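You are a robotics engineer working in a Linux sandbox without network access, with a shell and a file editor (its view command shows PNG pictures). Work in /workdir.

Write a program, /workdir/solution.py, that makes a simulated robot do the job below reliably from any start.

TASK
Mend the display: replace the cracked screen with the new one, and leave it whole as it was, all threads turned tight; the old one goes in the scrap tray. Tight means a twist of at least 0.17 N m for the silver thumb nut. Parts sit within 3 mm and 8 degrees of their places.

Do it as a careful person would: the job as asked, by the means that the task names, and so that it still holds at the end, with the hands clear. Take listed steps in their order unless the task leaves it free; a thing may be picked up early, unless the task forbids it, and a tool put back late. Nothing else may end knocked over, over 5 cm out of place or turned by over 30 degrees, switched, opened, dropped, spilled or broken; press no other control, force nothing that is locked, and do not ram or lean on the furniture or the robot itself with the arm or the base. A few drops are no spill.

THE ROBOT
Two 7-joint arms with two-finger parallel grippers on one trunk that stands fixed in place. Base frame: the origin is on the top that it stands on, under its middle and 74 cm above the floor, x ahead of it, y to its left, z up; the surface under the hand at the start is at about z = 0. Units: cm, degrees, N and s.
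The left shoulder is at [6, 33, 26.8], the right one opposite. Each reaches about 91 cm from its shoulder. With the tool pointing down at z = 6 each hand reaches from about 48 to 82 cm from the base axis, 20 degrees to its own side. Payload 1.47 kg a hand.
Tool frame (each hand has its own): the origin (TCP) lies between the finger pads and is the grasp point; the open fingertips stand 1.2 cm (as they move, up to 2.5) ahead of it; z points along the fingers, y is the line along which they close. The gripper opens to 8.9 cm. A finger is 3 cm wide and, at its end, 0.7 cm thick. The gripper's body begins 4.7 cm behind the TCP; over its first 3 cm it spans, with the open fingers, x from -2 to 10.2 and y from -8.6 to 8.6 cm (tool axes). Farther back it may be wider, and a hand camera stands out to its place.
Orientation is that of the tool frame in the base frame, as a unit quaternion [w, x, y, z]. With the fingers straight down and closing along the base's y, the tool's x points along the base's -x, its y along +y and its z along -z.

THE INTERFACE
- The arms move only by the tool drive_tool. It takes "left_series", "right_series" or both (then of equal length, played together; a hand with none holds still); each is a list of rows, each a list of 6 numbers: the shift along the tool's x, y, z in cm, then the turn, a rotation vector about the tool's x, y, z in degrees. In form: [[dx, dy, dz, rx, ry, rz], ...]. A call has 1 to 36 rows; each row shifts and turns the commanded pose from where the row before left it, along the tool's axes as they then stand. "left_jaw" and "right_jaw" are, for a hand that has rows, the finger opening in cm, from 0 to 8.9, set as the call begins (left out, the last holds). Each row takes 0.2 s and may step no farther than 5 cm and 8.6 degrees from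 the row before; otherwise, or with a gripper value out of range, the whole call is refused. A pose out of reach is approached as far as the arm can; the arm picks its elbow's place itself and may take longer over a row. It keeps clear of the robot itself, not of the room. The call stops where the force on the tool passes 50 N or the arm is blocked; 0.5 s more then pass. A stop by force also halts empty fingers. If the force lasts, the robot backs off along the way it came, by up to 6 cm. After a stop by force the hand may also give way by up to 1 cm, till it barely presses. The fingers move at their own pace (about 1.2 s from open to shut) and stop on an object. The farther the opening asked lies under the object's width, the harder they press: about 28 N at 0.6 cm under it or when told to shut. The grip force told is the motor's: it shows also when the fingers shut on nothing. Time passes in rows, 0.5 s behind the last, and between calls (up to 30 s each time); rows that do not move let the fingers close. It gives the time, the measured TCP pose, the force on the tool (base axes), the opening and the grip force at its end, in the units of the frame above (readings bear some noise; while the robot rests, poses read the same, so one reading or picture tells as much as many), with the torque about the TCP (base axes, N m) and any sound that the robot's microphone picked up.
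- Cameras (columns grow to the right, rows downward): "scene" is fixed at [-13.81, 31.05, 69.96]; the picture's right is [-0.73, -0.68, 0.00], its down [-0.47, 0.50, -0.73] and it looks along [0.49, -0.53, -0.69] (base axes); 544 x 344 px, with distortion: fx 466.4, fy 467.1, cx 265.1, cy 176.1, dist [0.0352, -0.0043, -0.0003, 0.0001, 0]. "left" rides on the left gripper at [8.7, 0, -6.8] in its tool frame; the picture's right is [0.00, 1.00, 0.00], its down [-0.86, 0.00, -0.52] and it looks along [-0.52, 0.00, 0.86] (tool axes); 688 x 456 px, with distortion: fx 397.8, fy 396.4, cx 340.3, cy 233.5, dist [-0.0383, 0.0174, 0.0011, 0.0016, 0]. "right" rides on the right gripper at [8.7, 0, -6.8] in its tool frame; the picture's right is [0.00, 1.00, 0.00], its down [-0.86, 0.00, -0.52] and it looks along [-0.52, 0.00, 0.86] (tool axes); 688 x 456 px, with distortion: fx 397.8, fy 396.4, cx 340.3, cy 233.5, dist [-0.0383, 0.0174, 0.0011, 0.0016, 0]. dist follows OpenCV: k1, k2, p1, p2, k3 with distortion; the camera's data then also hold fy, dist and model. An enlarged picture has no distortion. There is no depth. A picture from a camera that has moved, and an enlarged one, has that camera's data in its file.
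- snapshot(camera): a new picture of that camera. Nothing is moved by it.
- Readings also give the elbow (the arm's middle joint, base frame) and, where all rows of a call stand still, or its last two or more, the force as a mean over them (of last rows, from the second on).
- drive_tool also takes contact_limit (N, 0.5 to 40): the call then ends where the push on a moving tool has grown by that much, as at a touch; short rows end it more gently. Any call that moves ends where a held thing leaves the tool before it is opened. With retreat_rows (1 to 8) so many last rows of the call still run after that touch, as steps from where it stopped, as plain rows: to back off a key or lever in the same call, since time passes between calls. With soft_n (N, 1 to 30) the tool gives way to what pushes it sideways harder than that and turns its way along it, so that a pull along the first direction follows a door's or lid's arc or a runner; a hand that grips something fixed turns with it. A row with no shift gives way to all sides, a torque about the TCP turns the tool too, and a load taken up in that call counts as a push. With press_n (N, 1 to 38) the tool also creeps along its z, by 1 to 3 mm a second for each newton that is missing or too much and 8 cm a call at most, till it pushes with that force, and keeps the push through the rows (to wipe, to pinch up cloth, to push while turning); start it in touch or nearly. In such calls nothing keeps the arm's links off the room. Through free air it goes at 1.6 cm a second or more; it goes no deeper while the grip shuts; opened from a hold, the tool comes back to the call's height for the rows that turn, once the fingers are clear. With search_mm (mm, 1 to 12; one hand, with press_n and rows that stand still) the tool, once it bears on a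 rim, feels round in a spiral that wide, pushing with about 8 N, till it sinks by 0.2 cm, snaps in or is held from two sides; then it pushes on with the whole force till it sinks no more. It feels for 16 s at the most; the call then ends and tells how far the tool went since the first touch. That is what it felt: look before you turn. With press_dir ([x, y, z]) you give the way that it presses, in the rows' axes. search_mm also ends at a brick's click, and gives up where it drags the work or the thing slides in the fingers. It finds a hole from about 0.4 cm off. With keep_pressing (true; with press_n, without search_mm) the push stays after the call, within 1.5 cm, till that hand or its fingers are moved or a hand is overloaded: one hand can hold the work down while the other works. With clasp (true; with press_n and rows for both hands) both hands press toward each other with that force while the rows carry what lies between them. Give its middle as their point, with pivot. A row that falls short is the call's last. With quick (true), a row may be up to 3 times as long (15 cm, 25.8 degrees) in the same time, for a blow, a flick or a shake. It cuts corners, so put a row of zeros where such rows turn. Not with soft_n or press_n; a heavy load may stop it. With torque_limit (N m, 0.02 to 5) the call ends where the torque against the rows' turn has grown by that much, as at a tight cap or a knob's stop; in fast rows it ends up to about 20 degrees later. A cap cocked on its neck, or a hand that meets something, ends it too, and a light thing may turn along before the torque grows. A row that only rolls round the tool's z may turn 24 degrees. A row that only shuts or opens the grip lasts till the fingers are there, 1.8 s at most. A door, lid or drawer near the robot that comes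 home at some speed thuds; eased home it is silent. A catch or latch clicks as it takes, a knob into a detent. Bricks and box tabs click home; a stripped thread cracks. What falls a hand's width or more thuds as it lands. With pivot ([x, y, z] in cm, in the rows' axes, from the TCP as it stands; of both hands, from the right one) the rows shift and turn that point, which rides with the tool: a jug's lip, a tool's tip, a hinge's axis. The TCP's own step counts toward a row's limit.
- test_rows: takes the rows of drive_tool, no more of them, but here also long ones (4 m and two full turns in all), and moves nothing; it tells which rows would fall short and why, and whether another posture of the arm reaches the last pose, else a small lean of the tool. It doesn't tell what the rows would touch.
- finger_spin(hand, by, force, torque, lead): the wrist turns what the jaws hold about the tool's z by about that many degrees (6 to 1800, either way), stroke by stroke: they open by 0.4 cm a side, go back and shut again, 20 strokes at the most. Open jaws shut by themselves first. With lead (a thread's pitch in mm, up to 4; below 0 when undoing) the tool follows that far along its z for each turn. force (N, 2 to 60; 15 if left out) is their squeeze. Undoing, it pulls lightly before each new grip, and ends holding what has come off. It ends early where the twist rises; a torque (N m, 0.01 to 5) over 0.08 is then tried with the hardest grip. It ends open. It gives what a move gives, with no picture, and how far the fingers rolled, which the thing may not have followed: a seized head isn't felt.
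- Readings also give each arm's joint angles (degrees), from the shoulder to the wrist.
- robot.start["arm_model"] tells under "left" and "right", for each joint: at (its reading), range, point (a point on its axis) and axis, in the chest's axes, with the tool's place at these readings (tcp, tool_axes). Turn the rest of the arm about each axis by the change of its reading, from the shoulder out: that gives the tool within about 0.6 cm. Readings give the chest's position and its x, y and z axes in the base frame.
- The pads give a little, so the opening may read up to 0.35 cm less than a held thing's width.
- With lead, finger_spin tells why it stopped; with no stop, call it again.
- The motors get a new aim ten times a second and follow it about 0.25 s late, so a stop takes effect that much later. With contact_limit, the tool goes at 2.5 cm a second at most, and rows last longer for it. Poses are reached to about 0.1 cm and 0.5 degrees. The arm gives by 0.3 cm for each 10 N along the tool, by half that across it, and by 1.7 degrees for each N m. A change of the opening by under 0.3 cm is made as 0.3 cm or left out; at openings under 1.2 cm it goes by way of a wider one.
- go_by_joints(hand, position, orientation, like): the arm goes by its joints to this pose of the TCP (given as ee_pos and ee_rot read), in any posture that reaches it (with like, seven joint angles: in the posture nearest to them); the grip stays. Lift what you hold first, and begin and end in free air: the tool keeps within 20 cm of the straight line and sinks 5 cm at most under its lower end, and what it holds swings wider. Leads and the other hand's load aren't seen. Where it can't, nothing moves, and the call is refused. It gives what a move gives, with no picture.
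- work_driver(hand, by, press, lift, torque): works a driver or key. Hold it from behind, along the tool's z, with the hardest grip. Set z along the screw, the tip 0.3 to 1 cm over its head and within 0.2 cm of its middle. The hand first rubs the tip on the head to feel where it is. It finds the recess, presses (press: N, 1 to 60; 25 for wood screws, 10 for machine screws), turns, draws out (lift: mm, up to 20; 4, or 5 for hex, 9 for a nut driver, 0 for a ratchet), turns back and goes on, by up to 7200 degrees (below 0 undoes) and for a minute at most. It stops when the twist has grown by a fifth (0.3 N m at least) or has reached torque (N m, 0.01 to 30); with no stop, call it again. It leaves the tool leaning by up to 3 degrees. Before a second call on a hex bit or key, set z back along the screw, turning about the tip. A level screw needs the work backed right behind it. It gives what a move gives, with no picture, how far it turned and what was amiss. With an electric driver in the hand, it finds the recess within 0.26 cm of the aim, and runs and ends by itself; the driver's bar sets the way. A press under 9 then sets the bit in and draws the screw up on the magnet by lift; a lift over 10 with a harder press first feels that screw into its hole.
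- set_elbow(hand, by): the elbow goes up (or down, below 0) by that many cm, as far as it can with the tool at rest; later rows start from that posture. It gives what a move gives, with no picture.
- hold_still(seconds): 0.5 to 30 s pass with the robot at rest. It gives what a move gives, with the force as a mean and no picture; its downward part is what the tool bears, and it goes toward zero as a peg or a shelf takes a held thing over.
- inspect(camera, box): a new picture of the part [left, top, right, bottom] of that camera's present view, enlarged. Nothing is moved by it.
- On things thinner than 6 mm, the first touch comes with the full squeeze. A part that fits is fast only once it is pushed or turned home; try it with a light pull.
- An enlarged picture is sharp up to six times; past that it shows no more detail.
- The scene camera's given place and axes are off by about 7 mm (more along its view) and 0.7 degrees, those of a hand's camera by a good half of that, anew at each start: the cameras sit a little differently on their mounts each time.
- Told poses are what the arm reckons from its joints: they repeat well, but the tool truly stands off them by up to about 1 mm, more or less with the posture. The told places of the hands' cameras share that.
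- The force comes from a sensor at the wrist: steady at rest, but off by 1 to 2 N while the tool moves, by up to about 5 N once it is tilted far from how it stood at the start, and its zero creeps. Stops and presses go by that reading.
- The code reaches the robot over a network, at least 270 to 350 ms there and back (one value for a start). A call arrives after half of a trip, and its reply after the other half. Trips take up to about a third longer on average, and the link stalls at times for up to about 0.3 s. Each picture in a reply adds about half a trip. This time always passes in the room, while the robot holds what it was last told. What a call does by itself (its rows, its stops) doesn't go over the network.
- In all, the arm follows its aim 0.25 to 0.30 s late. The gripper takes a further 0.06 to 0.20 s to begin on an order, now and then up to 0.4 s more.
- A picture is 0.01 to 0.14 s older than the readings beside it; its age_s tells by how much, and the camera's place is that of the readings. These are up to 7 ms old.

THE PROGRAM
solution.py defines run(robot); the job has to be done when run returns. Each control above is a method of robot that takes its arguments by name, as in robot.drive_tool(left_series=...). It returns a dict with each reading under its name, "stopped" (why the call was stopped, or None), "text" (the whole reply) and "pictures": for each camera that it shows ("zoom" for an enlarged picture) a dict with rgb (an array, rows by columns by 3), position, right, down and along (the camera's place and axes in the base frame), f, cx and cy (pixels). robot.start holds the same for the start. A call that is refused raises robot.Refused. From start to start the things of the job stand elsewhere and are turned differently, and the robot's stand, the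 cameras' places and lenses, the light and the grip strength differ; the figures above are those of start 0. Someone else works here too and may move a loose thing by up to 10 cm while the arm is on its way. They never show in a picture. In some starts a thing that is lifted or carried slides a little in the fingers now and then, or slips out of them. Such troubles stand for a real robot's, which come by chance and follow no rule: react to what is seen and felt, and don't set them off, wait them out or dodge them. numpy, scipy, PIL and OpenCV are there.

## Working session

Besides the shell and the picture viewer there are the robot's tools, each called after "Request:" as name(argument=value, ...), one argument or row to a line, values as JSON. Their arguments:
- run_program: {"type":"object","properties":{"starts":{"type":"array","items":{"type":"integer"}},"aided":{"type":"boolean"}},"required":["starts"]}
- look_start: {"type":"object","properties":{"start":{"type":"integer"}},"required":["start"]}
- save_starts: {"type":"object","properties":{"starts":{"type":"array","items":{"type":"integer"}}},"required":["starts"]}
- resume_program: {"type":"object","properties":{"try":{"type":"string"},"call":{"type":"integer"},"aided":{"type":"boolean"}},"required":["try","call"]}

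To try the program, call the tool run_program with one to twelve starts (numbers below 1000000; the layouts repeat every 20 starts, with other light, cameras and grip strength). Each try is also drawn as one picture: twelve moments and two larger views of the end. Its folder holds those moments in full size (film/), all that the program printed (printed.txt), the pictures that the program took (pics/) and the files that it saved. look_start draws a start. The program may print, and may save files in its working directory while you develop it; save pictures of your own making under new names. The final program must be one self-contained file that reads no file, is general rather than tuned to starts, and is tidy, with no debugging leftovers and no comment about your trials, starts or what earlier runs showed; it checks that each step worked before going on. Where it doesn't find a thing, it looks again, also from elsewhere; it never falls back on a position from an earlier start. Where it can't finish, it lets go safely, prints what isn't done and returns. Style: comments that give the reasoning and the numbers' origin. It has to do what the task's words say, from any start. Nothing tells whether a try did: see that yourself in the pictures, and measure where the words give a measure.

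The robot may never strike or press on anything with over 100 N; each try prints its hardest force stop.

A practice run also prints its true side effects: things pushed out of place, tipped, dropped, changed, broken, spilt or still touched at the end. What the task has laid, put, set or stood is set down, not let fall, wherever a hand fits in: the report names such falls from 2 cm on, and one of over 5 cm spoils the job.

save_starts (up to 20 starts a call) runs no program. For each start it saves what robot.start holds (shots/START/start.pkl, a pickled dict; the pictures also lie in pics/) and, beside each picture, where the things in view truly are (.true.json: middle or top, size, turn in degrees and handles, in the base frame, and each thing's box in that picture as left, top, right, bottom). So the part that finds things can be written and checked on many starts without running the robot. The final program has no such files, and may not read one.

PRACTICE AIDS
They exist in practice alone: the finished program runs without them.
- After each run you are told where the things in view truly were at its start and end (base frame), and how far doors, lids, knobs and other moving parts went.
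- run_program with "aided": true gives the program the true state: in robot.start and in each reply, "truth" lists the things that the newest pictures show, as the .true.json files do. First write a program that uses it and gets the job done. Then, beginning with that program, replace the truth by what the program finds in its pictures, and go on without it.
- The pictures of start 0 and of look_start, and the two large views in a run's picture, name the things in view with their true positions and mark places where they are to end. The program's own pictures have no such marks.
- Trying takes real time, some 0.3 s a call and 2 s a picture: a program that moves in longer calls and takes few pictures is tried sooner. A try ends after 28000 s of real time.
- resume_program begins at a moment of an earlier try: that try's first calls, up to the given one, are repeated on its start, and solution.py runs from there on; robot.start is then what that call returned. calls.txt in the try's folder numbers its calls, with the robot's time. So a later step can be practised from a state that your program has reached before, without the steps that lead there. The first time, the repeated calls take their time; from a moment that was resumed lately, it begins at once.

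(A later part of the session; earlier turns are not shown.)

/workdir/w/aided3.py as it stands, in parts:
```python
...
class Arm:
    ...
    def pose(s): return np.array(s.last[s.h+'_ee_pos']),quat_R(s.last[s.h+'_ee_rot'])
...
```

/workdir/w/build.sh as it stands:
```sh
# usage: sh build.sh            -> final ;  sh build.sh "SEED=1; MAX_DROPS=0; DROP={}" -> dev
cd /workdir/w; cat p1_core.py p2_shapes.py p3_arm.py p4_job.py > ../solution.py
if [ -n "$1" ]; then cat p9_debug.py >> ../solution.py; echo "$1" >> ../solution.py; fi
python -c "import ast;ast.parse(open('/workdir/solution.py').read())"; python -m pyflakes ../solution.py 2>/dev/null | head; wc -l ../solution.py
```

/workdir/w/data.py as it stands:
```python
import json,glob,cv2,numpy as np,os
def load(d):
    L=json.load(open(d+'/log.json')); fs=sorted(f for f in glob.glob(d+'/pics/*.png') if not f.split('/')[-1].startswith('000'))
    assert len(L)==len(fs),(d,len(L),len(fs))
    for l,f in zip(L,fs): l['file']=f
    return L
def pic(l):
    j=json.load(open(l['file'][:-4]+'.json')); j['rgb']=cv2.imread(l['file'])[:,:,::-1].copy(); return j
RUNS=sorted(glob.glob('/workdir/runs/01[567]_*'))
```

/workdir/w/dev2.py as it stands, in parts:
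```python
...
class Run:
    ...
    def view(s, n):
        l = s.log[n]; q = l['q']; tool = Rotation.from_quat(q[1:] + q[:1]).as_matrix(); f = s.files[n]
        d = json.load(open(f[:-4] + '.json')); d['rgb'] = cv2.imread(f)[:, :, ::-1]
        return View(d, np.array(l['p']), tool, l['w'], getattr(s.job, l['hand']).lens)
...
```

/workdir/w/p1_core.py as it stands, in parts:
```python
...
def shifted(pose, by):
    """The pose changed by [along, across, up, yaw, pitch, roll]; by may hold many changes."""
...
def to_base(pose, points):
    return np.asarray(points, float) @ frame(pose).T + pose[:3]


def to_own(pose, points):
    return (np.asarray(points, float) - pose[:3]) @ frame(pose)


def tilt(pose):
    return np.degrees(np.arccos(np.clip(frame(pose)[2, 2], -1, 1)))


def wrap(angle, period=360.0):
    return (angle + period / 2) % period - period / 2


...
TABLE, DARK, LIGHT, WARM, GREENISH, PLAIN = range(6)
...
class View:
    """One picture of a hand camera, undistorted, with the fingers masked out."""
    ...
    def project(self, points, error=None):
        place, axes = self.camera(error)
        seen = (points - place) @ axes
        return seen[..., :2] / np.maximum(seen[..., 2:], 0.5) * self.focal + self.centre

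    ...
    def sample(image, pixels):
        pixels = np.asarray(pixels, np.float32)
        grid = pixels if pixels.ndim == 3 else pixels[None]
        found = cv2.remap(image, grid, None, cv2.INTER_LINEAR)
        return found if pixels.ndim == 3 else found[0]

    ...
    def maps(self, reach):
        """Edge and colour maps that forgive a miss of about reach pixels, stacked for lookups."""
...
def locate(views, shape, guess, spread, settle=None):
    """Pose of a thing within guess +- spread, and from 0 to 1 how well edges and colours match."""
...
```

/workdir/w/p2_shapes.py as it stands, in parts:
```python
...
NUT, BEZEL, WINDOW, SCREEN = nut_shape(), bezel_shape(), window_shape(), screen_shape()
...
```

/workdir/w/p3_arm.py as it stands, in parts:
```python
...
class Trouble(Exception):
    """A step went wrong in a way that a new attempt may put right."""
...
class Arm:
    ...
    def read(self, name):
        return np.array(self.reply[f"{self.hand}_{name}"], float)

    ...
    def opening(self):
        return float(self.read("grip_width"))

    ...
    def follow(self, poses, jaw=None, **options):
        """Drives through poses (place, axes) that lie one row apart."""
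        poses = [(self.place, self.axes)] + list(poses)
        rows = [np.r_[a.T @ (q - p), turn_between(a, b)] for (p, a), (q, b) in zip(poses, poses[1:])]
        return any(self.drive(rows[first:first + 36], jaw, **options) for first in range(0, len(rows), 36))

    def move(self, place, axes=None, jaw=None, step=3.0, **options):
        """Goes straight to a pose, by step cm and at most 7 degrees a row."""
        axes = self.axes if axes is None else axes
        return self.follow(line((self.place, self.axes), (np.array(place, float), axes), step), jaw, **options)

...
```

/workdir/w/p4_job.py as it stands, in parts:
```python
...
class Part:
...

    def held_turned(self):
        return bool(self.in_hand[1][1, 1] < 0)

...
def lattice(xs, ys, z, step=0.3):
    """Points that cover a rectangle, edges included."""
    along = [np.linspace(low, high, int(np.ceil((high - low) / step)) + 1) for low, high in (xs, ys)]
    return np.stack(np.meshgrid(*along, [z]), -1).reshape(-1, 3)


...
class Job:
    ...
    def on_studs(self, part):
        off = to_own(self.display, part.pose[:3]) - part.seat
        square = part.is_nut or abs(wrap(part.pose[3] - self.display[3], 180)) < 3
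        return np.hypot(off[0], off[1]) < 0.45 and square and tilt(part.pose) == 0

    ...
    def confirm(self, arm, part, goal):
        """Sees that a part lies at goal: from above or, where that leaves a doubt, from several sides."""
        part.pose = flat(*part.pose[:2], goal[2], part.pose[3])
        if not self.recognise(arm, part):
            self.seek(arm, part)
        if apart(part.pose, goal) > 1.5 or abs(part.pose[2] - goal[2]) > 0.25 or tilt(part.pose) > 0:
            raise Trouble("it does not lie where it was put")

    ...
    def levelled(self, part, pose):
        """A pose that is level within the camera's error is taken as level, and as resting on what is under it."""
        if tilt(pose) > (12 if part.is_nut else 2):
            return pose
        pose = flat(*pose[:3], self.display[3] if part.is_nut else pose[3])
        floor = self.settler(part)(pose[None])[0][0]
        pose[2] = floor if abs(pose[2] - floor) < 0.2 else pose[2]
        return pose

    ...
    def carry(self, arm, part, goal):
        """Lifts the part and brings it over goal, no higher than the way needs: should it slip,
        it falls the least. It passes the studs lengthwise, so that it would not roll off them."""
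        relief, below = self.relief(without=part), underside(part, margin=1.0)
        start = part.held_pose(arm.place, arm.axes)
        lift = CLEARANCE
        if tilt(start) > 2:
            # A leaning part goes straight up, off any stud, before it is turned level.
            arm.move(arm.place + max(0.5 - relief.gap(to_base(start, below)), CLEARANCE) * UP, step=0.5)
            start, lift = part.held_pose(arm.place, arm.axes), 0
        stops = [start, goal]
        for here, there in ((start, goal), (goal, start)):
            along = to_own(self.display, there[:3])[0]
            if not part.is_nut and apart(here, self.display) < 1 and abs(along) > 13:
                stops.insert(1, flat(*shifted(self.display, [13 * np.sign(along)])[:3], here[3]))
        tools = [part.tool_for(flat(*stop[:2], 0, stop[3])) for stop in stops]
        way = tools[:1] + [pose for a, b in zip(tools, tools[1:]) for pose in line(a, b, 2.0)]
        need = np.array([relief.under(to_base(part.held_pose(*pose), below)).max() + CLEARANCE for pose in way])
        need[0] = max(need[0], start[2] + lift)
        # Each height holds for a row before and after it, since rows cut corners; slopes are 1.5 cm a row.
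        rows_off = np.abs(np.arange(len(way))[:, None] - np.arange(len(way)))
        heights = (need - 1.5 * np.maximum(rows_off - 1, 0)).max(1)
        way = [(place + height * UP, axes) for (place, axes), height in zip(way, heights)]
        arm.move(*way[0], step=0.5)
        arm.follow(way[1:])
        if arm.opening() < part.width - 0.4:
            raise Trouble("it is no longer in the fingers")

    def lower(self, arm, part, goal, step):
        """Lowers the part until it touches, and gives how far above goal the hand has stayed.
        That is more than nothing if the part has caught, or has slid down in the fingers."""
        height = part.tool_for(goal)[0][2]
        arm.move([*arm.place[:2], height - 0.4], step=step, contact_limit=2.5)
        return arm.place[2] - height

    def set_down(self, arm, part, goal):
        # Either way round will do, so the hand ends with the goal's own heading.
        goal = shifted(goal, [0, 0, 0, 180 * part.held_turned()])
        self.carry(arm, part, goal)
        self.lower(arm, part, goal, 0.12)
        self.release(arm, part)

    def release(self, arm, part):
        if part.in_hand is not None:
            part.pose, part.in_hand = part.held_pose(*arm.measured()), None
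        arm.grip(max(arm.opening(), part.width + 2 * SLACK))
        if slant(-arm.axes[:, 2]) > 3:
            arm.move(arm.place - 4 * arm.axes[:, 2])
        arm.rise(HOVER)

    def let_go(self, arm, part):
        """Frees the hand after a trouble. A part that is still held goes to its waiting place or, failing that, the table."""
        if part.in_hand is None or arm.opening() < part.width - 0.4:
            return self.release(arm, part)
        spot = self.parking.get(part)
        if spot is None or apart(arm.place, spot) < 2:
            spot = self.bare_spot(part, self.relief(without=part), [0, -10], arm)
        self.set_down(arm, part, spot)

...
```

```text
                                                                                                                                                                                                                                                                                                                                                                                                                                                                                                                                                                                                                                                                                                                                                                                                                                                                                                                                                                                                                                                                                                                                                                                                                                                                                                                                                                                                                                                                                                                                                                                                                                                                                                                                                                                      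                                                                                                                                                                                                                                                                                                                                                                                                                                                                                                                                                                                                                                                                                                                                                                                                            .

start 3: the program ran to its end; ended at 686 s after 305 calls; force stops 0; side effects: none; picture: runs/027_start3/film.png
truly, at the start (base frame, cm): new screen middle [20.5, 5.5, 1.6], turned -87.0 degrees; clear cover window middle [23.0, -14.0, 3.2], turned -90.0 degrees; black front bezel middle [23.0, -14.0, 3.8], turned -90.0 degrees; silver thumb nut middle [23.0, -8.4, 4.9], turned -90.0 degrees; silver thumb nut middle [23.0, -19.6, 4.9], turned -90.0 degrees; cracked screen middle [23.0, -14.0, 2.6], turned -90.0 degrees; scrap tray top [26.5, -34.0, 0.4], turned -90.0 degrees; display leaflet middle [54.0, -22.9, 13.3], turned -98.0 degrees; scrap tray middle [26.5, -34.0, 1.1], turned -90.0 degrees; panel back case middle [23.0, -14.0, 2.9], turned -90.0 degrees; black stop cap middle [36.5, 22.5, 0.9], turned -90.0 degrees; yellow die spring middle [30.5, 22.5, 1.9], turned -90.0 degrees; pilot punch middle [23.9, 20.6, 1.8], turned -90.0 degrees; black stop cap middle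 [36.5, 29.0, 0.9], turned -90.0 degrees; square punch middle [23.9, 24.6, 1.8], turned -90.0 degrees; yellow die spring middle [30.5, 29.0, 1.9], turned -90.0 degrees
truly, at the end (base frame, cm): new screen middle [23.1, -13.9, 2.6], turned -91.0 degrees; clear cover window middle [23.1, -14.0, 3.2], turned -90.0 degrees; black front bezel middle [23.1, -13.9, 3.8], turned -90.0 degrees; silver thumb nut middle [23.1, -8.4, 4.9], turned -7.0 degrees; silver thumb nut middle [22.9, -19.6, 4.9], turned -7.0 degrees; cracked screen middle [26.8, -34.0, 0.8], turned 0.0 degrees; scrap tray top [26.5, -34.0, 0.4], turned -90.0 degrees; display leaflet middle [54.0, -22.9, 13.3], turned -98.0 degrees; panel back case middle [23.0, -14.0, 2.9], turned -91.0 degrees; scrap tray middle [26.5, -34.0, 1.1], turned -90.0 degrees
                                                                                                                                                                                                                                                                                                                                                                                                                                                                                                                                                                                                                                                                                                                                                                                                                                                                                                                                                                                                                                                                                                                                                                                                                                                                                                                                                                                                                                                                                                                                                                                                                           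                                                                                                                                                                                                                                                                                                                                                                                                                                                                                                                                                                                                                                                                                                                                                                                                                                                                                                                                                                       .

start 4: the program ran to its end; ended at 696 s after 303 calls; force stops 0; side effects: none; picture: runs/027_start4/film.png
truly, at the start (base frame, cm): new screen middle [20.5, 5.5, 1.6], turned -87.0 degrees; clear cover window middle [23.0, -14.0, 3.2], turned -90.0 degrees; black front bezel middle [23.0, -14.0, 3.8], turned -90.0 degrees; silver thumb nut middle [23.0, -8.4, 4.9], turned -90.0 degrees; silver thumb nut middle [23.0, -19.6, 4.9], turned -90.0 degrees; cracked screen middle [23.0, -14.0, 2.6], turned -90.0 degrees; scrap tray top [26.5, -34.0, 0.4], turned -90.0 degrees; display leaflet middle [55.3, -21.1, 13.3], turned -96.0 degrees; scrap tray middle [26.5, -34.0, 1.1], turned -90.0 degrees; panel back case middle [23.0, -14.0, 2.9], turned -90.0 degrees; black stop cap middle [36.5, 22.5, 0.9], turned -90.0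 degrees; yellow die spring middle [30.5, 22.5, 1.9], turned -90.0 degrees; pilot punch middle [23.9, 20.6, 1.8], turned -90.0 degrees; black stop cap middle [36.5, 29.0, 0.9], turned -90.0 degrees; square punch middle [23.9, 24.6, 1.8], turned -90.0 degrees; yellow die spring middle [30.5, 29.0, 1.9], turned -90.0 degrees
truly, at the end (base frame, cm): new screen middle [23.0, -14.0, 2.6], turned -91.0 degrees; clear cover window middle [23.0, -13.9, 3.2], turned -91.0 degrees; black front bezel middle [23.0, -13.9, 3.8], turned -91.0 degrees; silver thumb nut middle [23.1, -8.4, 4.9], turned -7.0 degrees; silver thumb nut middle [22.9, -19.6, 4.9], turned -9.0 degrees; cracked screen middle [26.7, -33.9, 0.8], turned 0.0 degrees; scrap tray top [26.5, -34.0, 0.4], turned -90.0 degrees; display leaflet middle [55.3, -21.1, 13.3], turned -96.0 degrees; panel back case middle [23.0, -14.0, 2.9], turned -91.0 degrees; scrap tray middle [26.5, -34.0, 1.1], turned -90.0 degrees
                                                                                                                                                                                                                                                                                                                                                                                                                                                                                                                                                                                                                                                                                                                                                                                                                                                                                                                                                                                                                                                                                                                                                                                                                                                                                                                                                                                                                                                              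                                                                                                                                                                                                                                                                                                                                                                                                                                                                                                                                                                                                                                                                                                                                                                                                                                                                                                                                                                                                                                                                                                                                    .

start 11: the program ran to its end; ended at 703 s after 309 calls; force stops 0; side effects: none; picture: runs/027_start11/film.png
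truly, at the start (base frame, cm): new screen middle [25.5, 5.5, 1.6], turned -87.0 degrees; clear cover window middle [28.0, -14.0, 3.2], turned -90.0 degrees; black front bezel middle [28.0, -14.0, 3.8], turned -90.0 degrees; silver thumb nut middle [28.0, -8.4, 4.9], turned -90.0 degrees; silver thumb nut middle [28.0, -19.6, 4.9], turned -90.0 degrees; cracked screen middle [28.0, -14.0, 2.6], turned -90.0 degrees; scrap tray top [31.5, -34.0, 0.4], turned -90.0 degrees; display leaflet middle [57.4, -6.3, 13.3], turned -96.0 degrees; scrap tray middle [31.5, -34.0, 1.1], turned -90.0 degrees; panel back case middle [28.0, -14.0, 2.9], turned -90.0 degrees; black stop cap middle [41.5, 22.5, 0.9], turned -90.0 degrees; yellow die spring middle [35.5, 22.5, 1.9], turned -90.0 degrees; pilot punch middle [28.9, 20.6, 1.8], turned -90.0 degrees; black stop cap middle [41.5, 29.0, 0.9], turned -90.0 degrees; steel dowel middle [23.9, 22.6, 2.0], turned -90.0 degrees
truly, at the end (base frame, cm): new screen middle [28.1, -14.0, 2.6], turned -90.0 degrees; clear cover window middle [28.0, -14.0, 3.2], turned -90.0 degrees; black front bezel middle [27.9, -14.1, 3.8], turned -90.0 degrees; silver thumb nut middle [28.1, -8.4, 4.9], turned -9.0 degrees; silver thumb nut middle [28.0, -19.6, 4.9], turned -12.0 degrees; cracked screen middle [29.6, -33.1, 0.8], turned 0.0 degrees; scrap tray top [31.5, -34.0, 0.4], turned -90.0 degrees; display leaflet middle [57.4, -6.3, 13.3], turned -96.0 degrees; panel back case middle [28.0, -14.0, 2.9], turned -91.0 degrees; scrap tray middle [31.5, -34.0, 1.1], turned -90.0 degrees
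                                                                                                                                                                                                                                                                                                                                                                                                                                                                                                                                                                                                                                                                                                                                                                                                                                                                                                                                                                                                                                                                                                                                                                                                                                                                                                                                                                                                                                                                                                                                                                                                                                                                                                                                                                                                                                                                                                                                                                                                                                                                                                                                                                                                                                                                                                                                                                                                                                                                                                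                                                                                                  .

start 13: the program ran to its end; ended at 683 s after 303 calls; force stops 0; side effects: none; picture: runs/027_start13/film.png
truly, at the start (base frame, cm): new screen middle [20.5, 5.5, 1.6], turned -87.0 degrees; clear cover window middle [23.0, -14.0, 3.2], turned -90.0 degrees; black front bezel middle [23.0, -14.0, 3.8], turned -90.0 degrees; silver thumb nut middle [23.0, -8.4, 4.9], turned -90.0 degrees; silver thumb nut middle [23.0, -19.6, 4.9], turned -90.0 degrees; cracked screen middle [23.0, -14.0, 2.6], turned -90.0 degrees; scrap tray top [26.5, -34.0, 0.4], turned -90.0 degrees; display leaflet middle [50.8, -4.5, 13.3], turned -97.0 degrees; scrap tray middle [26.5, -34.0, 1.1], turned -90.0 degrees; panel back case middle [23.0, -14.0, 2.9], turned -90.0 degrees; black stop cap middle [36.5, 22.5, 0.9], turned -90.0 degrees; yellow die spring middle [30.5, 22.5, 1.9], turned -90.0 degrees; pilot punch middle [23.9, 20.6, 1.8], turned -90.0 degrees
truly, at the end (base frame, cm): new screen middle [22.9, -13.9, 2.6], turned -91.0 degrees; clear cover window middle [22.9, -13.9, 3.2], turned -91.0 degrees; black front bezel middle [22.9, -14.0, 3.8], turned -91.0 degrees; silver thumb nut middle [23.1, -8.4, 4.9], turned -9.0 degrees; silver thumb nut middle [23.0, -19.6, 4.9], turned -6.0 degrees; cracked screen middle [26.5, -34.1, 0.8], turned 0.0 degrees; scrap tray top [26.5, -34.0, 0.4], turned -90.0 degrees; display leaflet middle [50.8, -4.5, 13.3], turned -97.0 degrees; panel back case middle [23.0, -14.0, 2.9], turned -91.0 degrees; scrap tray middle [26.5, -34.0, 1.1], turned -90.0 degrees
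                                                                                                                                                                                                                                                                                                                                                                                                                                                                                                                                                                                                                                                                                                                                                                                                                                                                                                                                                                                                                                                                                                                                                                                                                                                                                                                                                                                                                                                                                                                                                                                                                                                                                                                                                                                                                                                                                                                                                                                                                                                                                                                                                                                                                                                                                                                                                                                                                                                                                                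                                                                                                  .
```

```bash
cd /workdir/runs; for d in 027_start*; do echo "== $d"; grep -E "trying again|SOUGHT|Stopped|mended|LOW|does not look|Trace|REFUSED|real " $d/printed.txt | cut -c1-200; grep -E " lower " $d/printed.txt | awk '{printf "%s ", $NF}'; echo; done
```

```text
== 027_start1
    #15 scrap SCREEN [ 22.88 -14.13   2.2  269.44   0.     0.  ] q0.71 LOW
    #36 recognise NUT [29.94 -8.    0.   89.84  0.    0.  ] q0.00 LOW
second nut: it is not where it was; trying again
    #39 seek TUMBLED_NUT [22.97 -8.66  5.18 89.81  0.    0.  ] q0.19 LOW
  t567 c246 SOUGHT second nut EST [ 30.98 -16.48   0.75] yaw 90 tilt 0 TRUE [31.0, -16.4, 0.8] yaw 19.0 tilt 0
The display is mended.
real 509 robot 722
-0.06 -0.40 -0.04 -0.01 0.02 0.02 0.00 0.04 0.01 -0.02 
== 027_start10
    #15 scrap SCREEN [ 23.22 -19.03   2.2  269.16   0.     0.  ] q0.71 LOW
The display is mended.
real 515 robot 751
0.01 -0.06 -0.02 -0.01 0.01 -0.01 0.02 0.01 0.01 -0.01 0.25 -0.04 
== 027_start11
    #15 scrap SCREEN [ 28.18 -14.19   2.2  269.67   0.     0.  ] q0.71 LOW
The display is mended.
real 502 robot 703
-0.10 -0.05 -0.01 -0.02 -0.01 -0.00 -0.01 0.53 0.56 -0.01 -0.03 
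== 027_start13
    #15 scrap SCREEN [ 22.85 -13.88   2.2  270.35   0.     0.  ] q0.67 LOW
The display is mended.
real 474 robot 682
-0.06 -0.05 0.00 0.01 -0.01 0.02 0.02 -0.00 0.24 -0.03 -0.01 
== 027_start14
    #15 scrap SCREEN [ 22.81 -14.11   2.2  269.58   0.     0.  ] q0.63 LOW
The display is mended.
real 487 robot 666
-0.06 -0.10 0.00 0.01 -0.00 -0.01 0.01 0.00 -0.02 0.25 -0.03 
== 027_start15
    #15 scrap SCREEN [ 27.81 -19.12   2.2  269.93   0.     0.  ] q0.70 LOW
    #34 recognise WINDOW [ 27.99 -19.2    3.    89.97   0.     0.  ] q0.57 LOW
  t513 c213 SOUGHT window EST [ 27.65 -19.09   2.58] yaw 90 tilt 4 TRUE [27.9, -19.1, 3.2] yaw -90.0 tilt 0
window: it does not lie where it was put; trying again
  t572 c232 SOUGHT window EST [ 27.77 -19.11   2.85] yaw 91 tilt 6 TRUE [27.9, -19.1, 3.2] yaw -90.0 tilt 0
The display is mended.
real 602 robot 898
-0.09 -0.40 0.53 0.03 0.00 0.00 0.03 0.03 2.03 -0.20 0.03 -0.00 -0.02 
== 027_start18
    #15 scrap SCREEN [ 23.   -14.06   2.2  270.79   0.     0.  ] q0.68 LOW
The display is mended.
real 506 robot 705
-0.04 -0.06 0.01 0.26 -0.01 0.00 -0.00 0.29 0.27 -0.01 0.20 -0.02 
== 027_start2
    #15 scrap SCREEN [ 27.76 -18.92   2.2  269.96   0.     0.  ] q0.72 LOW
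The display is mended.
real 495 robot 724
-0.02 -0.07 0.01 0.70 0.01 0.02 0.01 0.02 0.02 -0.05 -0.14 
== 027_start25
    #15 scrap SCREEN [ 28.16 -24.16   2.2  269.81   0.     0.  ] q0.74 LOW
The display is mended.
real 506 robot 731
-0.02 -0.09 0.02 -0.00 0.00 -0.00 -0.00 -0.01 0.01 -0.02 -0.03 
== 027_start3
    #15 scrap SCREEN [ 23.14 -14.17   2.2  269.53   0.     0.  ] q0.66 LOW
The display is mended.
real 479 robot 686
-0.04 -0.07 -0.01 -0.03 0.03 0.02 -0.00 0.01 -0.00 0.30 -0.02 
== 027_start4
    #15 scrap SCREEN [ 22.97 -13.78   2.2  269.15   0.     0.  ] q0.67 LOW
The display is mended.
real 498 robot 695
0.02 -0.05 -0.01 -0.00 0.00 0.02 -0.00 0.03 -0.02 0.28 -0.05 
== 027_start5
The display is mended.
real 513 robot 779
-0.05 -0.09 -0.02 -0.02 -0.00 -0.01 -0.01 2.03 0.02 0.02 -0.00 0.22 -0.02 
```

```bash
cd /workdir/runs; sed -n 20,60p 027_start1/printed.txt | cut -c1-220; echo ======; sed -n 26,40p 027_start15/printed.txt | cut -c1-220; echo ...; grep -n "" 027_start15/printed.txt | sed -n '/#34 recog/,/fit window/p' | cut -c1-220
```

```text
    #9 recognise NUT [22.9  -8.52  4.2  89.73  0.    0.  ] q1.00
  t234 c83 grip second nut [0.02 0.   3.02] h240 F[-0.1 -0.1  0.2] w2.21
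  t237 c84 unscrew second nut 
  t249 c88 lower second nut -0.40
    #10 recognise NUT [30.95 -8.53  0.   89.84  0.    0.  ] q1.00
  t253 c91 lay second nut 
    #11 find_studs STUDS [ 22.89 -14.12   0.    89.82   0.     0.  ] q0.96
  t261 c96 grip bezel [-0.08 -0.    1.58] h90 F[0.3 0.  0.8] w6.00
  t272 c100 lower bezel -0.04
    #12 recognise BEZEL [35.56  5.42  1.2  89.75  0.    0.  ] q0.87
  t275 c103 lay bezel 
    #13 find_studs STUDS [ 22.89 -14.11   0.    89.79   0.     0.  ] q0.92
  t284 c108 grip window [0.04 0.   1.65] h90 F[0.  0.1 1. ] w5.59
  t296 c112 lower window -0.01
    #14 recognise WINDOW [27.88  5.44  1.2  89.35  0.    0.  ] q0.87
  t299 c115 lay window 
    #15 scrap SCREEN [ 22.88 -14.13   2.2   89.43   0.     0.  ] q0.98
    #15 scrap SCREEN [ 22.88 -14.13   2.2  269.44   0.     0.  ] q0.71 LOW
    #16 find_studs STUDS [ 22.89 -14.11   0.    89.71   0.     0.  ] q0.92
  t311 c122 grip cracked screen [0.06 0.   2.45] h90 F[-0.4  0.   0.8] w5.21
  t324 c126 lower cracked screen 0.02
    #17 recognise SCREEN [  26.56  -33.99    0.4  -179.94    0.      0.  ] q1.00
  t327 c129 lay cracked screen 
    #18 find_studs STUDS [ 22.89 -14.09   0.    89.76   0.     0.  ] q0.83
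    #19 recognise SCREEN [20.47  5.43  1.2  92.73  0.    0.  ] q0.99
    #20 recognise SCREEN [20.42  5.39  1.2  92.73  0.    0.  ] q0.94
  t342 c138 grip new screen [0.04 0.   2.41] h93 F[-0.2 -0.3  0.4] w5.21
  t355 c142 lower new screen 0.02
    #21 recognise SCREEN [ 22.87 -14.05   2.2   89.41   0.     0.  ] q0.98
  t358 c145 fit new screen 
    #22 find_studs STUDS [ 22.89 -14.1    0.    89.74   0.     0.  ] q0.94
    #23 recognise WINDOW [27.9   5.43  1.2  89.34  0.    0.  ] q0.86
    #24 recognise WINDOW [27.87  5.45  1.2  89.47  0.    0.  ] q0.80
  t372 c155 grip window [-0.04  0.    1.63] h89 F[-0.1 -0.4  0.8] w5.59
  t385 c159 lower window 0.00
    #25 recognise WINDOW [ 22.94 -14.46   3.    89.81   0.     0.  ] q0.68
  t388 c162 fit window 
    #26 find_studs STUDS [ 22.88 -14.12   0.    89.75   0.     0.  ] q0.85
    #27 recognise BEZEL [35.54  5.42  1.2  89.79  0.    0.  ] q0.88
    #28 recognise BEZEL [35.53  5.41  1.2  89.85  0.    0.  ] q0.87
  t404 c173 grip bezel [-0.    0.    1.55] h90 F[-0.3 -0.5  1.9] w6.00
======
    #11 find_studs STUDS [ 27.88 -19.12   0.    90.09   0.     0.  ] q0.94
  t266 c96 grip bezel [ 0.05 -0.    1.48] h90 F[ 0.3 -0.1  0.8] w6.00
  t276 c100 lower bezel 0.53
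    #12 recognise BEZEL [40.4   0.45  1.2  89.89  0.    0.  ] q0.73
  t279 c103 lay bezel 
    #13 find_studs STUDS [ 27.89 -19.12   0.    90.     0.     0.  ] q0.90
  t289 c108 grip window [-0.04 -0.    1.59] h90 F[-0.1  0.3  0.5] w5.59
  t301 c112 lower window 0.03
    #14 recognise WINDOW [32.81  0.25  1.2  89.88  0.    0.  ] q0.82
  t305 c115 lay window 
    #15 scrap SCREEN [ 27.81 -19.13   2.2   89.92   0.     0.  ] q0.95
    #15 scrap SCREEN [ 27.81 -19.12   2.2  269.93   0.     0.  ] q0.70 LOW
    #16 find_studs STUDS [ 27.86 -19.1    0.    89.9    0.     0.  ] q0.90
  t317 c122 grip cracked screen [0.02 0.   2.45] h90 F[0.2 0.4 0.3] w5.21
  t330 c126 lower cracked screen 0.00
...
67:    #34 recognise WINDOW [ 27.99 -19.2    3.    89.97   0.     0.  ] q0.57 LOW
68:    #37 seek WINDOW [ 27.8  -19.21   3.    89.6    0.     0.  ] q0.70 14s
69:    #37 seek WINDOW [ 27.78 -19.22   2.95  89.98   3.68  -0.34] q0.73 5s
70:    #37 seek WINDOW [ 28.03 -19.27   3.24  89.89   0.29  -3.63] q0.70 12s
71:    #40 seek WINDOW [ 27.66 -19.09   2.38  90.11   0.49  -3.76] q0.68 4s
72:  t513 c213 SOUGHT window EST [ 27.65 -19.09   2.58] yaw 90 tilt 4 TRUE [27.9, -19.1, 3.2] yaw -90.0 tilt 0
73:window: it does not lie where it was put; trying again
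74:    #43 seek WINDOW [ 27.7  -19.21   3.    90.41   0.     0.  ] q0.69 9s
75:    #43 seek WINDOW [ 27.78 -19.21   2.95  89.91   3.7   -0.09] q0.73 4s
76:    #43 seek WINDOW [ 27.75 -19.25   3.16  90.39  -0.     0.31] q0.73 13s
77:    #46 seek WINDOW [ 27.79 -19.12   2.65  91.09   3.6   -5.36] q0.68 4s
78:  t572 c232 SOUGHT window EST [ 27.77 -19.11   2.85] yaw 91 tilt 6 TRUE [27.9, -19.1, 3.2] yaw -90.0 tilt 0
79:    #47 find_studs STUDS [ 27.88 -19.13   0.    90.     0.     0.  ] q0.81
80:  t592 c240 grip window [0.04 0.   2.24] h91 F[1.9 0.8 1.4] w5.66
81:  t601 c245 lower window 2.03
82:    !! t606 c246 the left tool went since the first touch: [0.04, 0.04, -2.03] stopped in row 3 (left hand): it sank and bears again, or is held from two sides; the commanded pose is now the measured one
83:  t610 c249 lower window -0.20
84:    #48 recognise WINDOW [ 28.05 -19.22   3.    89.94   0.     0.  ] q0.67
85:  t613 c252 fit window 
```

```bash
cd /workdir/runs; ls 027_start1; sed -n 80,92p 027_start1/calls.txt | cut -c1-260; grep -h "grip .* nut" 027_start*/printed.txt | cut -c1-100 | awk '{print $4,$6,$7,$8,$9,$10,$NF}' | head -30; sed -n 12,19p 027_start1/printed.txt | cut -c1-200
```

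```text
calls.txt
film
film.png
log2.json
pics
printed.txt
solution.py
80 230.3 s drive_tool
81 231.5 s drive_tool
82 233.2 s drive_tool
83 234.3 s drive_tool
84 236.7 s drive_tool
85 238.4 s drive_tool
86 240.2 s drive_tool
87 248.3 s drive_tool
88 249.4 s drive_tool
89 250.9 s drive_tool
90 252.6 s drive_tool
91 252.9 s snapshot
92 255.1 s drive_tool
first [ 0.08 -0. 3.13] h240 w2.21
second [0.02 0. 3.02] h240 F[-0.1 w2.21
first [-0.04 0. 2.71] h90 F[-0.3 w2.21
second [-0.04 0. 2.71] h90 F[-0.5 w2.21
first [-0.01 0. 3.09] h240 F[-0.3 w2.24
second [-0.02 -0. 3.01] h240 F[-0.2 w2.24
first [-0.07 -0. 2.71] h89 F[-0.6 w2.20
second [-0.01 -0. 2.72] h90 F[-0.5 w2.20
first [-0.01 0. 2.99] h240 F[-0.1 w2.20
second [0.02 0. 3. ] h240 w2.20
first [-0.01 -0. 2.74] h90 F[ w2.20
second [-0. 0. 2.77] h90 F[ w2.20
first [0.01 0. 2.96] h240 F[-0.6 w2.21
second [-0.02 -0. 3.09] h240 F[-0.3 w2.24
first [-0.07 -0. 2.7 ] h90 w2.21
second [-0.05 0. 2.62] h90 F[-0.7 w2.21
first [-0.01 0. 2.98] h240 F[ w2.20
second [-0.02 -0. 3.15] h240 F[ w2.20
first [ 0.04 -0. 2.73] h90 w2.20
second [0.05 0. 2.72] h89 F[ w2.20
first [-0.08 -0. 3.15] h240 F[ w2.24
second [-0.07 0. 3.1 ] h240 w2.24
first [-0.01 0. 2.72] h90 F[-0.4 w2.20
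second [ 0.09 -0. 2.7 ] w2.20
first [-0. -0. 3.08] h241 F[0. w2.18
second [ 0.06 -0. 3.05] h241 w2.18
first [-0.02 -0. 2.73] h91 F[-0.2 w2.18
second [ 0. -0. 2.72] h91 w2.26
first [0.04 0. 3.1 ] h240 w2.24
second [-0.06 0. 3.09] h240 F[-0.4 w2.24
  t51 c21 plan_places  left [ 26.61 -33.95   0.4  180.13] [array([19.64,  2.56,  1.2 ]), array([19.63, -4.84,  1.2 ]), array([ 19.62, -12.54,   1.2 ]), array([-5.6, -8. ,  0. ]), array([ 5.6, -8. ,  0
  t51 c21 survey  
    #7 recognise NUT [ 22.95 -19.65   4.2   89.73   0.     0.  ] q1.00
  t135 c48 grip first nut [ 0.08 -0.    3.13] h240 F[ 0.1  0.2 -0.2] w2.21
  t137 c49 unscrew first nut 
  t150 c53 lower first nut -0.06
    #8 recognise NUT [ 30.84 -19.79   0.    89.84   0.     0.  ] q1.00
  t153 c56 lay first nut 
```

```bash
cd /workdir/w; cat dev.py | sed -n '/def draw(/,/import pickle/p'; cat mont.py; cat > t11.py <<'E'
exec(open('/workdir/w/dev2.py').read())
ims=[]
for name,ns in (('027_start15',(31,34)),('027_start1',(22,25))):
    r=Run(name)
    for n in ns:
        print(r.log[n]['tag'], r.log[n]['found'])
        ims.append(np.uint8(r.view(n).rgb[:,:,::-1]))
cv2.imwrite('a.png',np.vstack([np.hstack(ims[:2]),np.hstack(ims[2:])]))
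E
python t11.py
```

```text
def draw(view,things,scale=1,crop=None):
    im=np.ascontiguousarray(view.rgb[:,:,::-1].clip(0,255).astype(np.uint8))
    im=cv2.resize(im,None,fx=scale,fy=scale,interpolation=cv2.INTER_CUBIC)
    cs,_=cv2.findContours(view.clear.copy(),cv2.RETR_LIST,cv2.CHAIN_APPROX_SIMPLE)
    cv2.drawContours(im,[np.int32(c*scale) for c in cs],-1,(255,0,255),1)
    for shape,pose in things:
        pts,seen,across,w=view.match(shape,pose,2); at=view.project(to_base(pose,pts))
        ok=(w>0)&(np.abs(((at-seen)*across).sum(1))<1.2)
        for p,o in zip(at,ok): cv2.circle(im,tuple(np.int32(np.round(((p+.5)*scale-.5)*16))),16,(0,255,0) if o else (0,0,255),-1,cv2.LINE_AA,4)
    if crop: im=im[crop[1]*scale:crop[3]*scale,crop[0]*scale:crop[2]*scale]
    return im
def sheet(ims,cols,name='a',w=None):
    if w: ims=[cv2.resize(i,(w,w*i.shape[0]//i.shape[1]),interpolation=cv2.INTER_AREA) for i in ims]
    ims=list(ims)
    while len(ims)%cols: ims.append(ims[0]*0)
    cv2.imwrite('/workdir/w/%s.png'%name,np.vstack([np.hstack(ims[i:i+cols]) for i in range(0,len(ims),cols)]))
def rect(view,pose,z,hx,hy,s=60):
    xs=np.arange(-hx*s,hx*s+1)/s; ys=-np.arange(-hy*s,hy*s+1)/s
    g=np.stack([*np.meshgrid(xs,ys),np.full((len(ys),len(xs)),z)],-1)
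    im=np.ascontiguousarray(view.sample(view.rgb,view.project(to_base(pose,g)))[:,:,::-1].clip(0,255).astype(np.uint8))
    for x in range(-int(hx),int(hx)+1):
        for y in range(-int(hy),int(hy)+1):
            cv2.drawMarker(im,(int((x+hx)*s),int((hy-y)*s)),(0,255,255) if x and y else (0,0,255),cv2.MARKER_CROSS,5,1)
    return im
import pickle
import sys,cv2,numpy as np,glob
# usage: mont.py out cols w files...
out,cols,w=sys.argv[1],int(sys.argv[2]),int(sys.argv[3]); fs=sys.argv[4:]
h=w*456//688
a=[]
for f in fs:
    im=cv2.resize(cv2.imread(f),(w,h),interpolation=cv2.INTER_AREA); cv2.putText(im,f.split('/')[-1][:-4],(4,14),0,.45,(0,255,255),1); a.append(im)
while len(a)%cols: a.append(a[0]*0)
cv2.imwrite(out,np.vstack([np.hstack(a[i:i+cols]) for i in range(0,len(a),cols)]))
find_studs<over_studs [['STUDS', [27.865306707736252, -19.10249700723841, 0.0, 89.96521160371498, 0.0, 0.0], 0.9166666666666666]]
recognise<confirm [['WINDOW', [27.991953431905685, -19.197910551790525, 3.0, 89.96602953109164, 0.0, 0.0], 0.571286928004437]]
find_studs<over_studs [['STUDS', [22.887513162973217, -14.09500785569607, 0.0, 89.73723931827085, 0.0, 0.0], 0.9375]]
recognise<confirm [['WINDOW', [22.943971656390733, -14.457049854121648, 3.0, 89.8089082009424, 0.0, 0.0], 0.6782462306144632]]
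```

View /workdir/w/a.png

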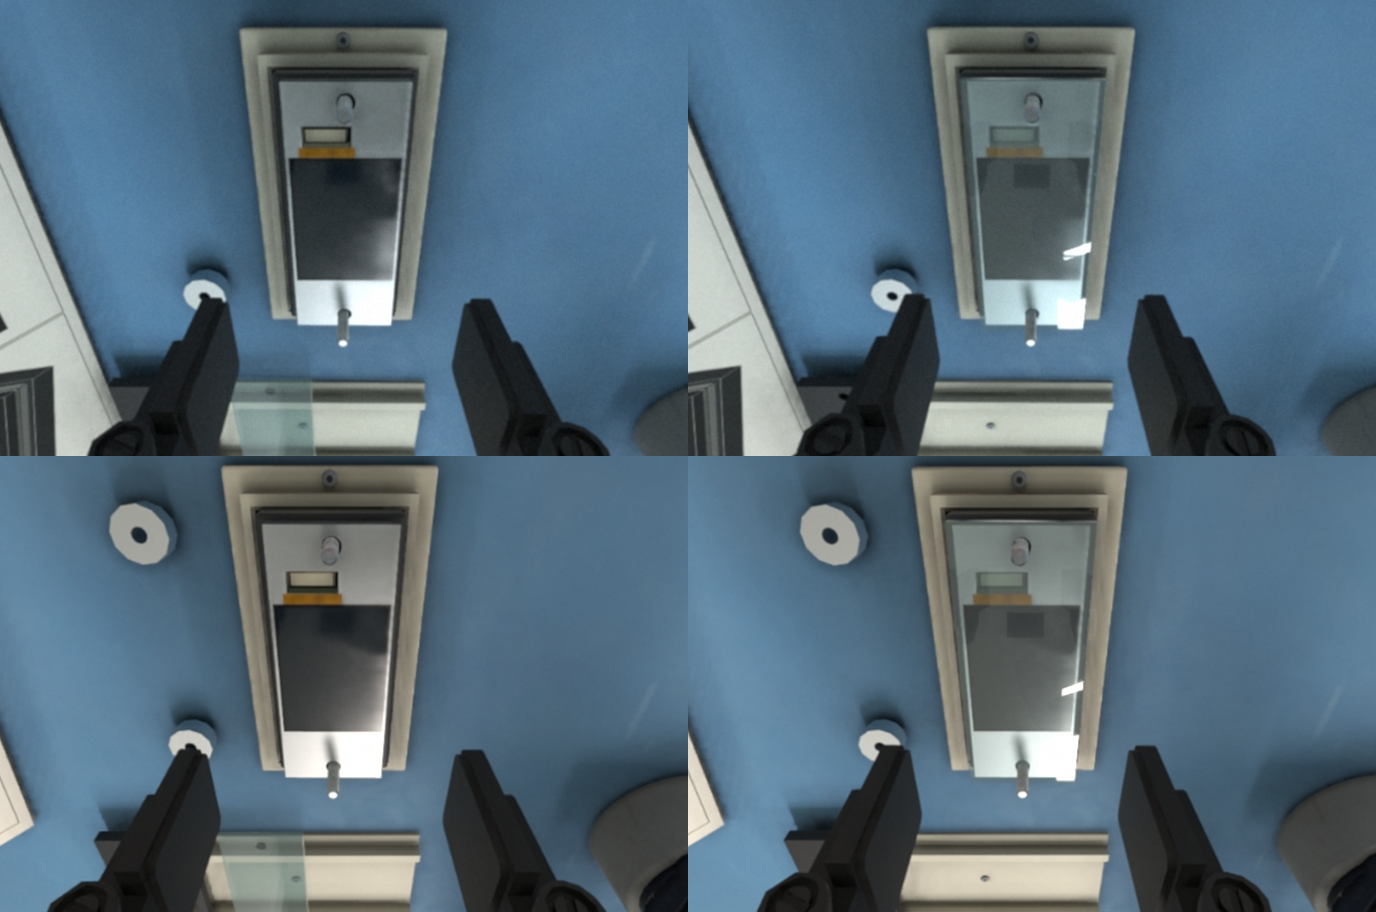

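```bash
cd /workdir/w; cat > t11.py <<'E'
exec(open('/workdir/w/dev2.py').read())
for d in sorted(glob.glob('/workdir/runs/027_*')):
    r=Run(os.path.basename(d))
    ns=[n for n,l in enumerate(r.log) if l['tag']=='recognise<confirm' and l['found'] and l['found'][0][0]=='WINDOW' and l['found'][0][1][2]>2.9]
    n=ns[0]; m=max(k for k in range(n) if r.log[k]['tag'].startswith('find_studs'))
    disp=np.array(r.log[m]['found'][0][1]); seat=shifted(disp,[0,0,3.0])
    out=[]
    for k in (n,m,13,15):
        v=r.view(k); p,q=locate([v],WINDOW,seat,[.3,.3,0,2,0,0])
        pts=to_base(seat,lattice((-5,5),(-2,2),0.4,1.0))
        g=View.sample(v.maps(3)[View.BINS+GREENISH],v.project(pts)).mean()
        out.append('%.2f/%.2f'%(q,g))
    print(os.path.basename(d),out)
E
python t11.py
```

```text
027_start1 ['0.66/0.18', '0.63/0.04', '0.63/0.17', '0.54/0.02']
027_start10 ['0.68/0.20', '0.54/0.02', '0.71/0.21', '0.54/0.03']
027_start11 ['0.72/0.29', '0.54/0.04', '0.70/0.28', '0.53/0.05']
027_start13 ['0.71/0.35', '0.55/0.06', '0.71/0.33', '0.50/0.06']
027_start14 ['0.65/0.40', '0.48/0.07', '0.64/0.40', '0.48/0.06']
027_start15 ['0.57/0.45', '0.46/0.09', '0.55/0.43', '0.44/0.10']
027_start18 ['0.65/0.06', '0.55/0.03', '0.63/0.06', '0.55/0.01']
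027_start2 ['0.61/0.46', '0.48/0.10', '0.59/0.43', '0.42/0.10']
027_start25 ['0.67/0.39', '0.49/0.06', '0.67/0.38', '0.48/0.07']
027_start3 ['0.64/0.29', '0.51/0.04', '0.68/0.29', '0.48/0.04']
027_start4 ['0.64/0.52', '0.44/0.11', '0.60/0.48', '0.42/0.11']
027_start5 ['0.70/0.34', '0.53/0.05', '0.68/0.31', '0.49/0.04']
```

```bash
cd /workdir/w; python - <<'E'
s=open('p4_job.py').read()
s=s.replace('''        self.release(arm, part)
        self.confirm(arm, part, goal)
        if not self.on_studs(part):
            raise Trouble("it does not lie in its seat")
''','''        self.release(arm, part)
        if part is self.window:
            # Its outline falls on the screen's, so the touch at the seat's height tells more than a picture.
            part.pose = goal
        else:
            self.confirm(arm, part, goal)
        if not self.on_studs(part):
            raise Trouble("it does not lie in its seat")
''')
s=s.replace('''        arm.follow(way[1:])
        if arm.opening() < part.width - 0.4:
            raise Trouble("it is no longer in the fingers")
''','''        arm.follow(way[1:])
        part.check_held(arm)
''')
s=s.replace('''        arm.move([*arm.place[:2], height - 0.4], step=step, contact_limit=2.5)
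        return arm.place[2] - height
''','''        arm.move([*arm.place[:2], height - 0.4], step=step, contact_limit=2.5)
        part.check_held(arm)
        return arm.place[2] - height
''')
s=s.replace('''    def held_turned(self):
''','''    def is_held(self, arm):
        return self.in_hand is not None and arm.opening() > self.width - 0.35

    def check_held(self, arm):
        if not self.is_held(arm):
            raise Trouble("it is no longer in the fingers")

    def held_turned(self):
''')
s=s.replace('''        if part.in_hand is None or arm.opening() < part.width - 0.4:
            return self.release(arm, part)
''','''        if not part.is_held(arm):
            return self.release(arm, part)
''')
s=s.replace('''        """A pose that is level within the camera's error is taken as level, and as resting on what is under it."""
        if tilt(pose)''','''        """A pose that is level within the camera's error is taken as level, and as resting on what is under it."""
        off = to_own(self.display, pose[:3]) - part.seat
        if part is self.window and np.hypot(*off[:2]) < 0.6 and off[2] < 0.35 and tilt(pose) < 8:
            # In its seat the screen's edges blur the window's, so the error is far greater there.
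            return shifted(self.display, [*part.seat, 180 * (abs(wrap(pose[3] - self.display[3])) > 90)])
        if tilt(pose)''')
open('p4_job.py','w').write(s)
E
sh build.sh "SEED=1; MAX_DROPS=3; DROP={'nut':0.6}"
```

```text
1495 ../solution.py
```

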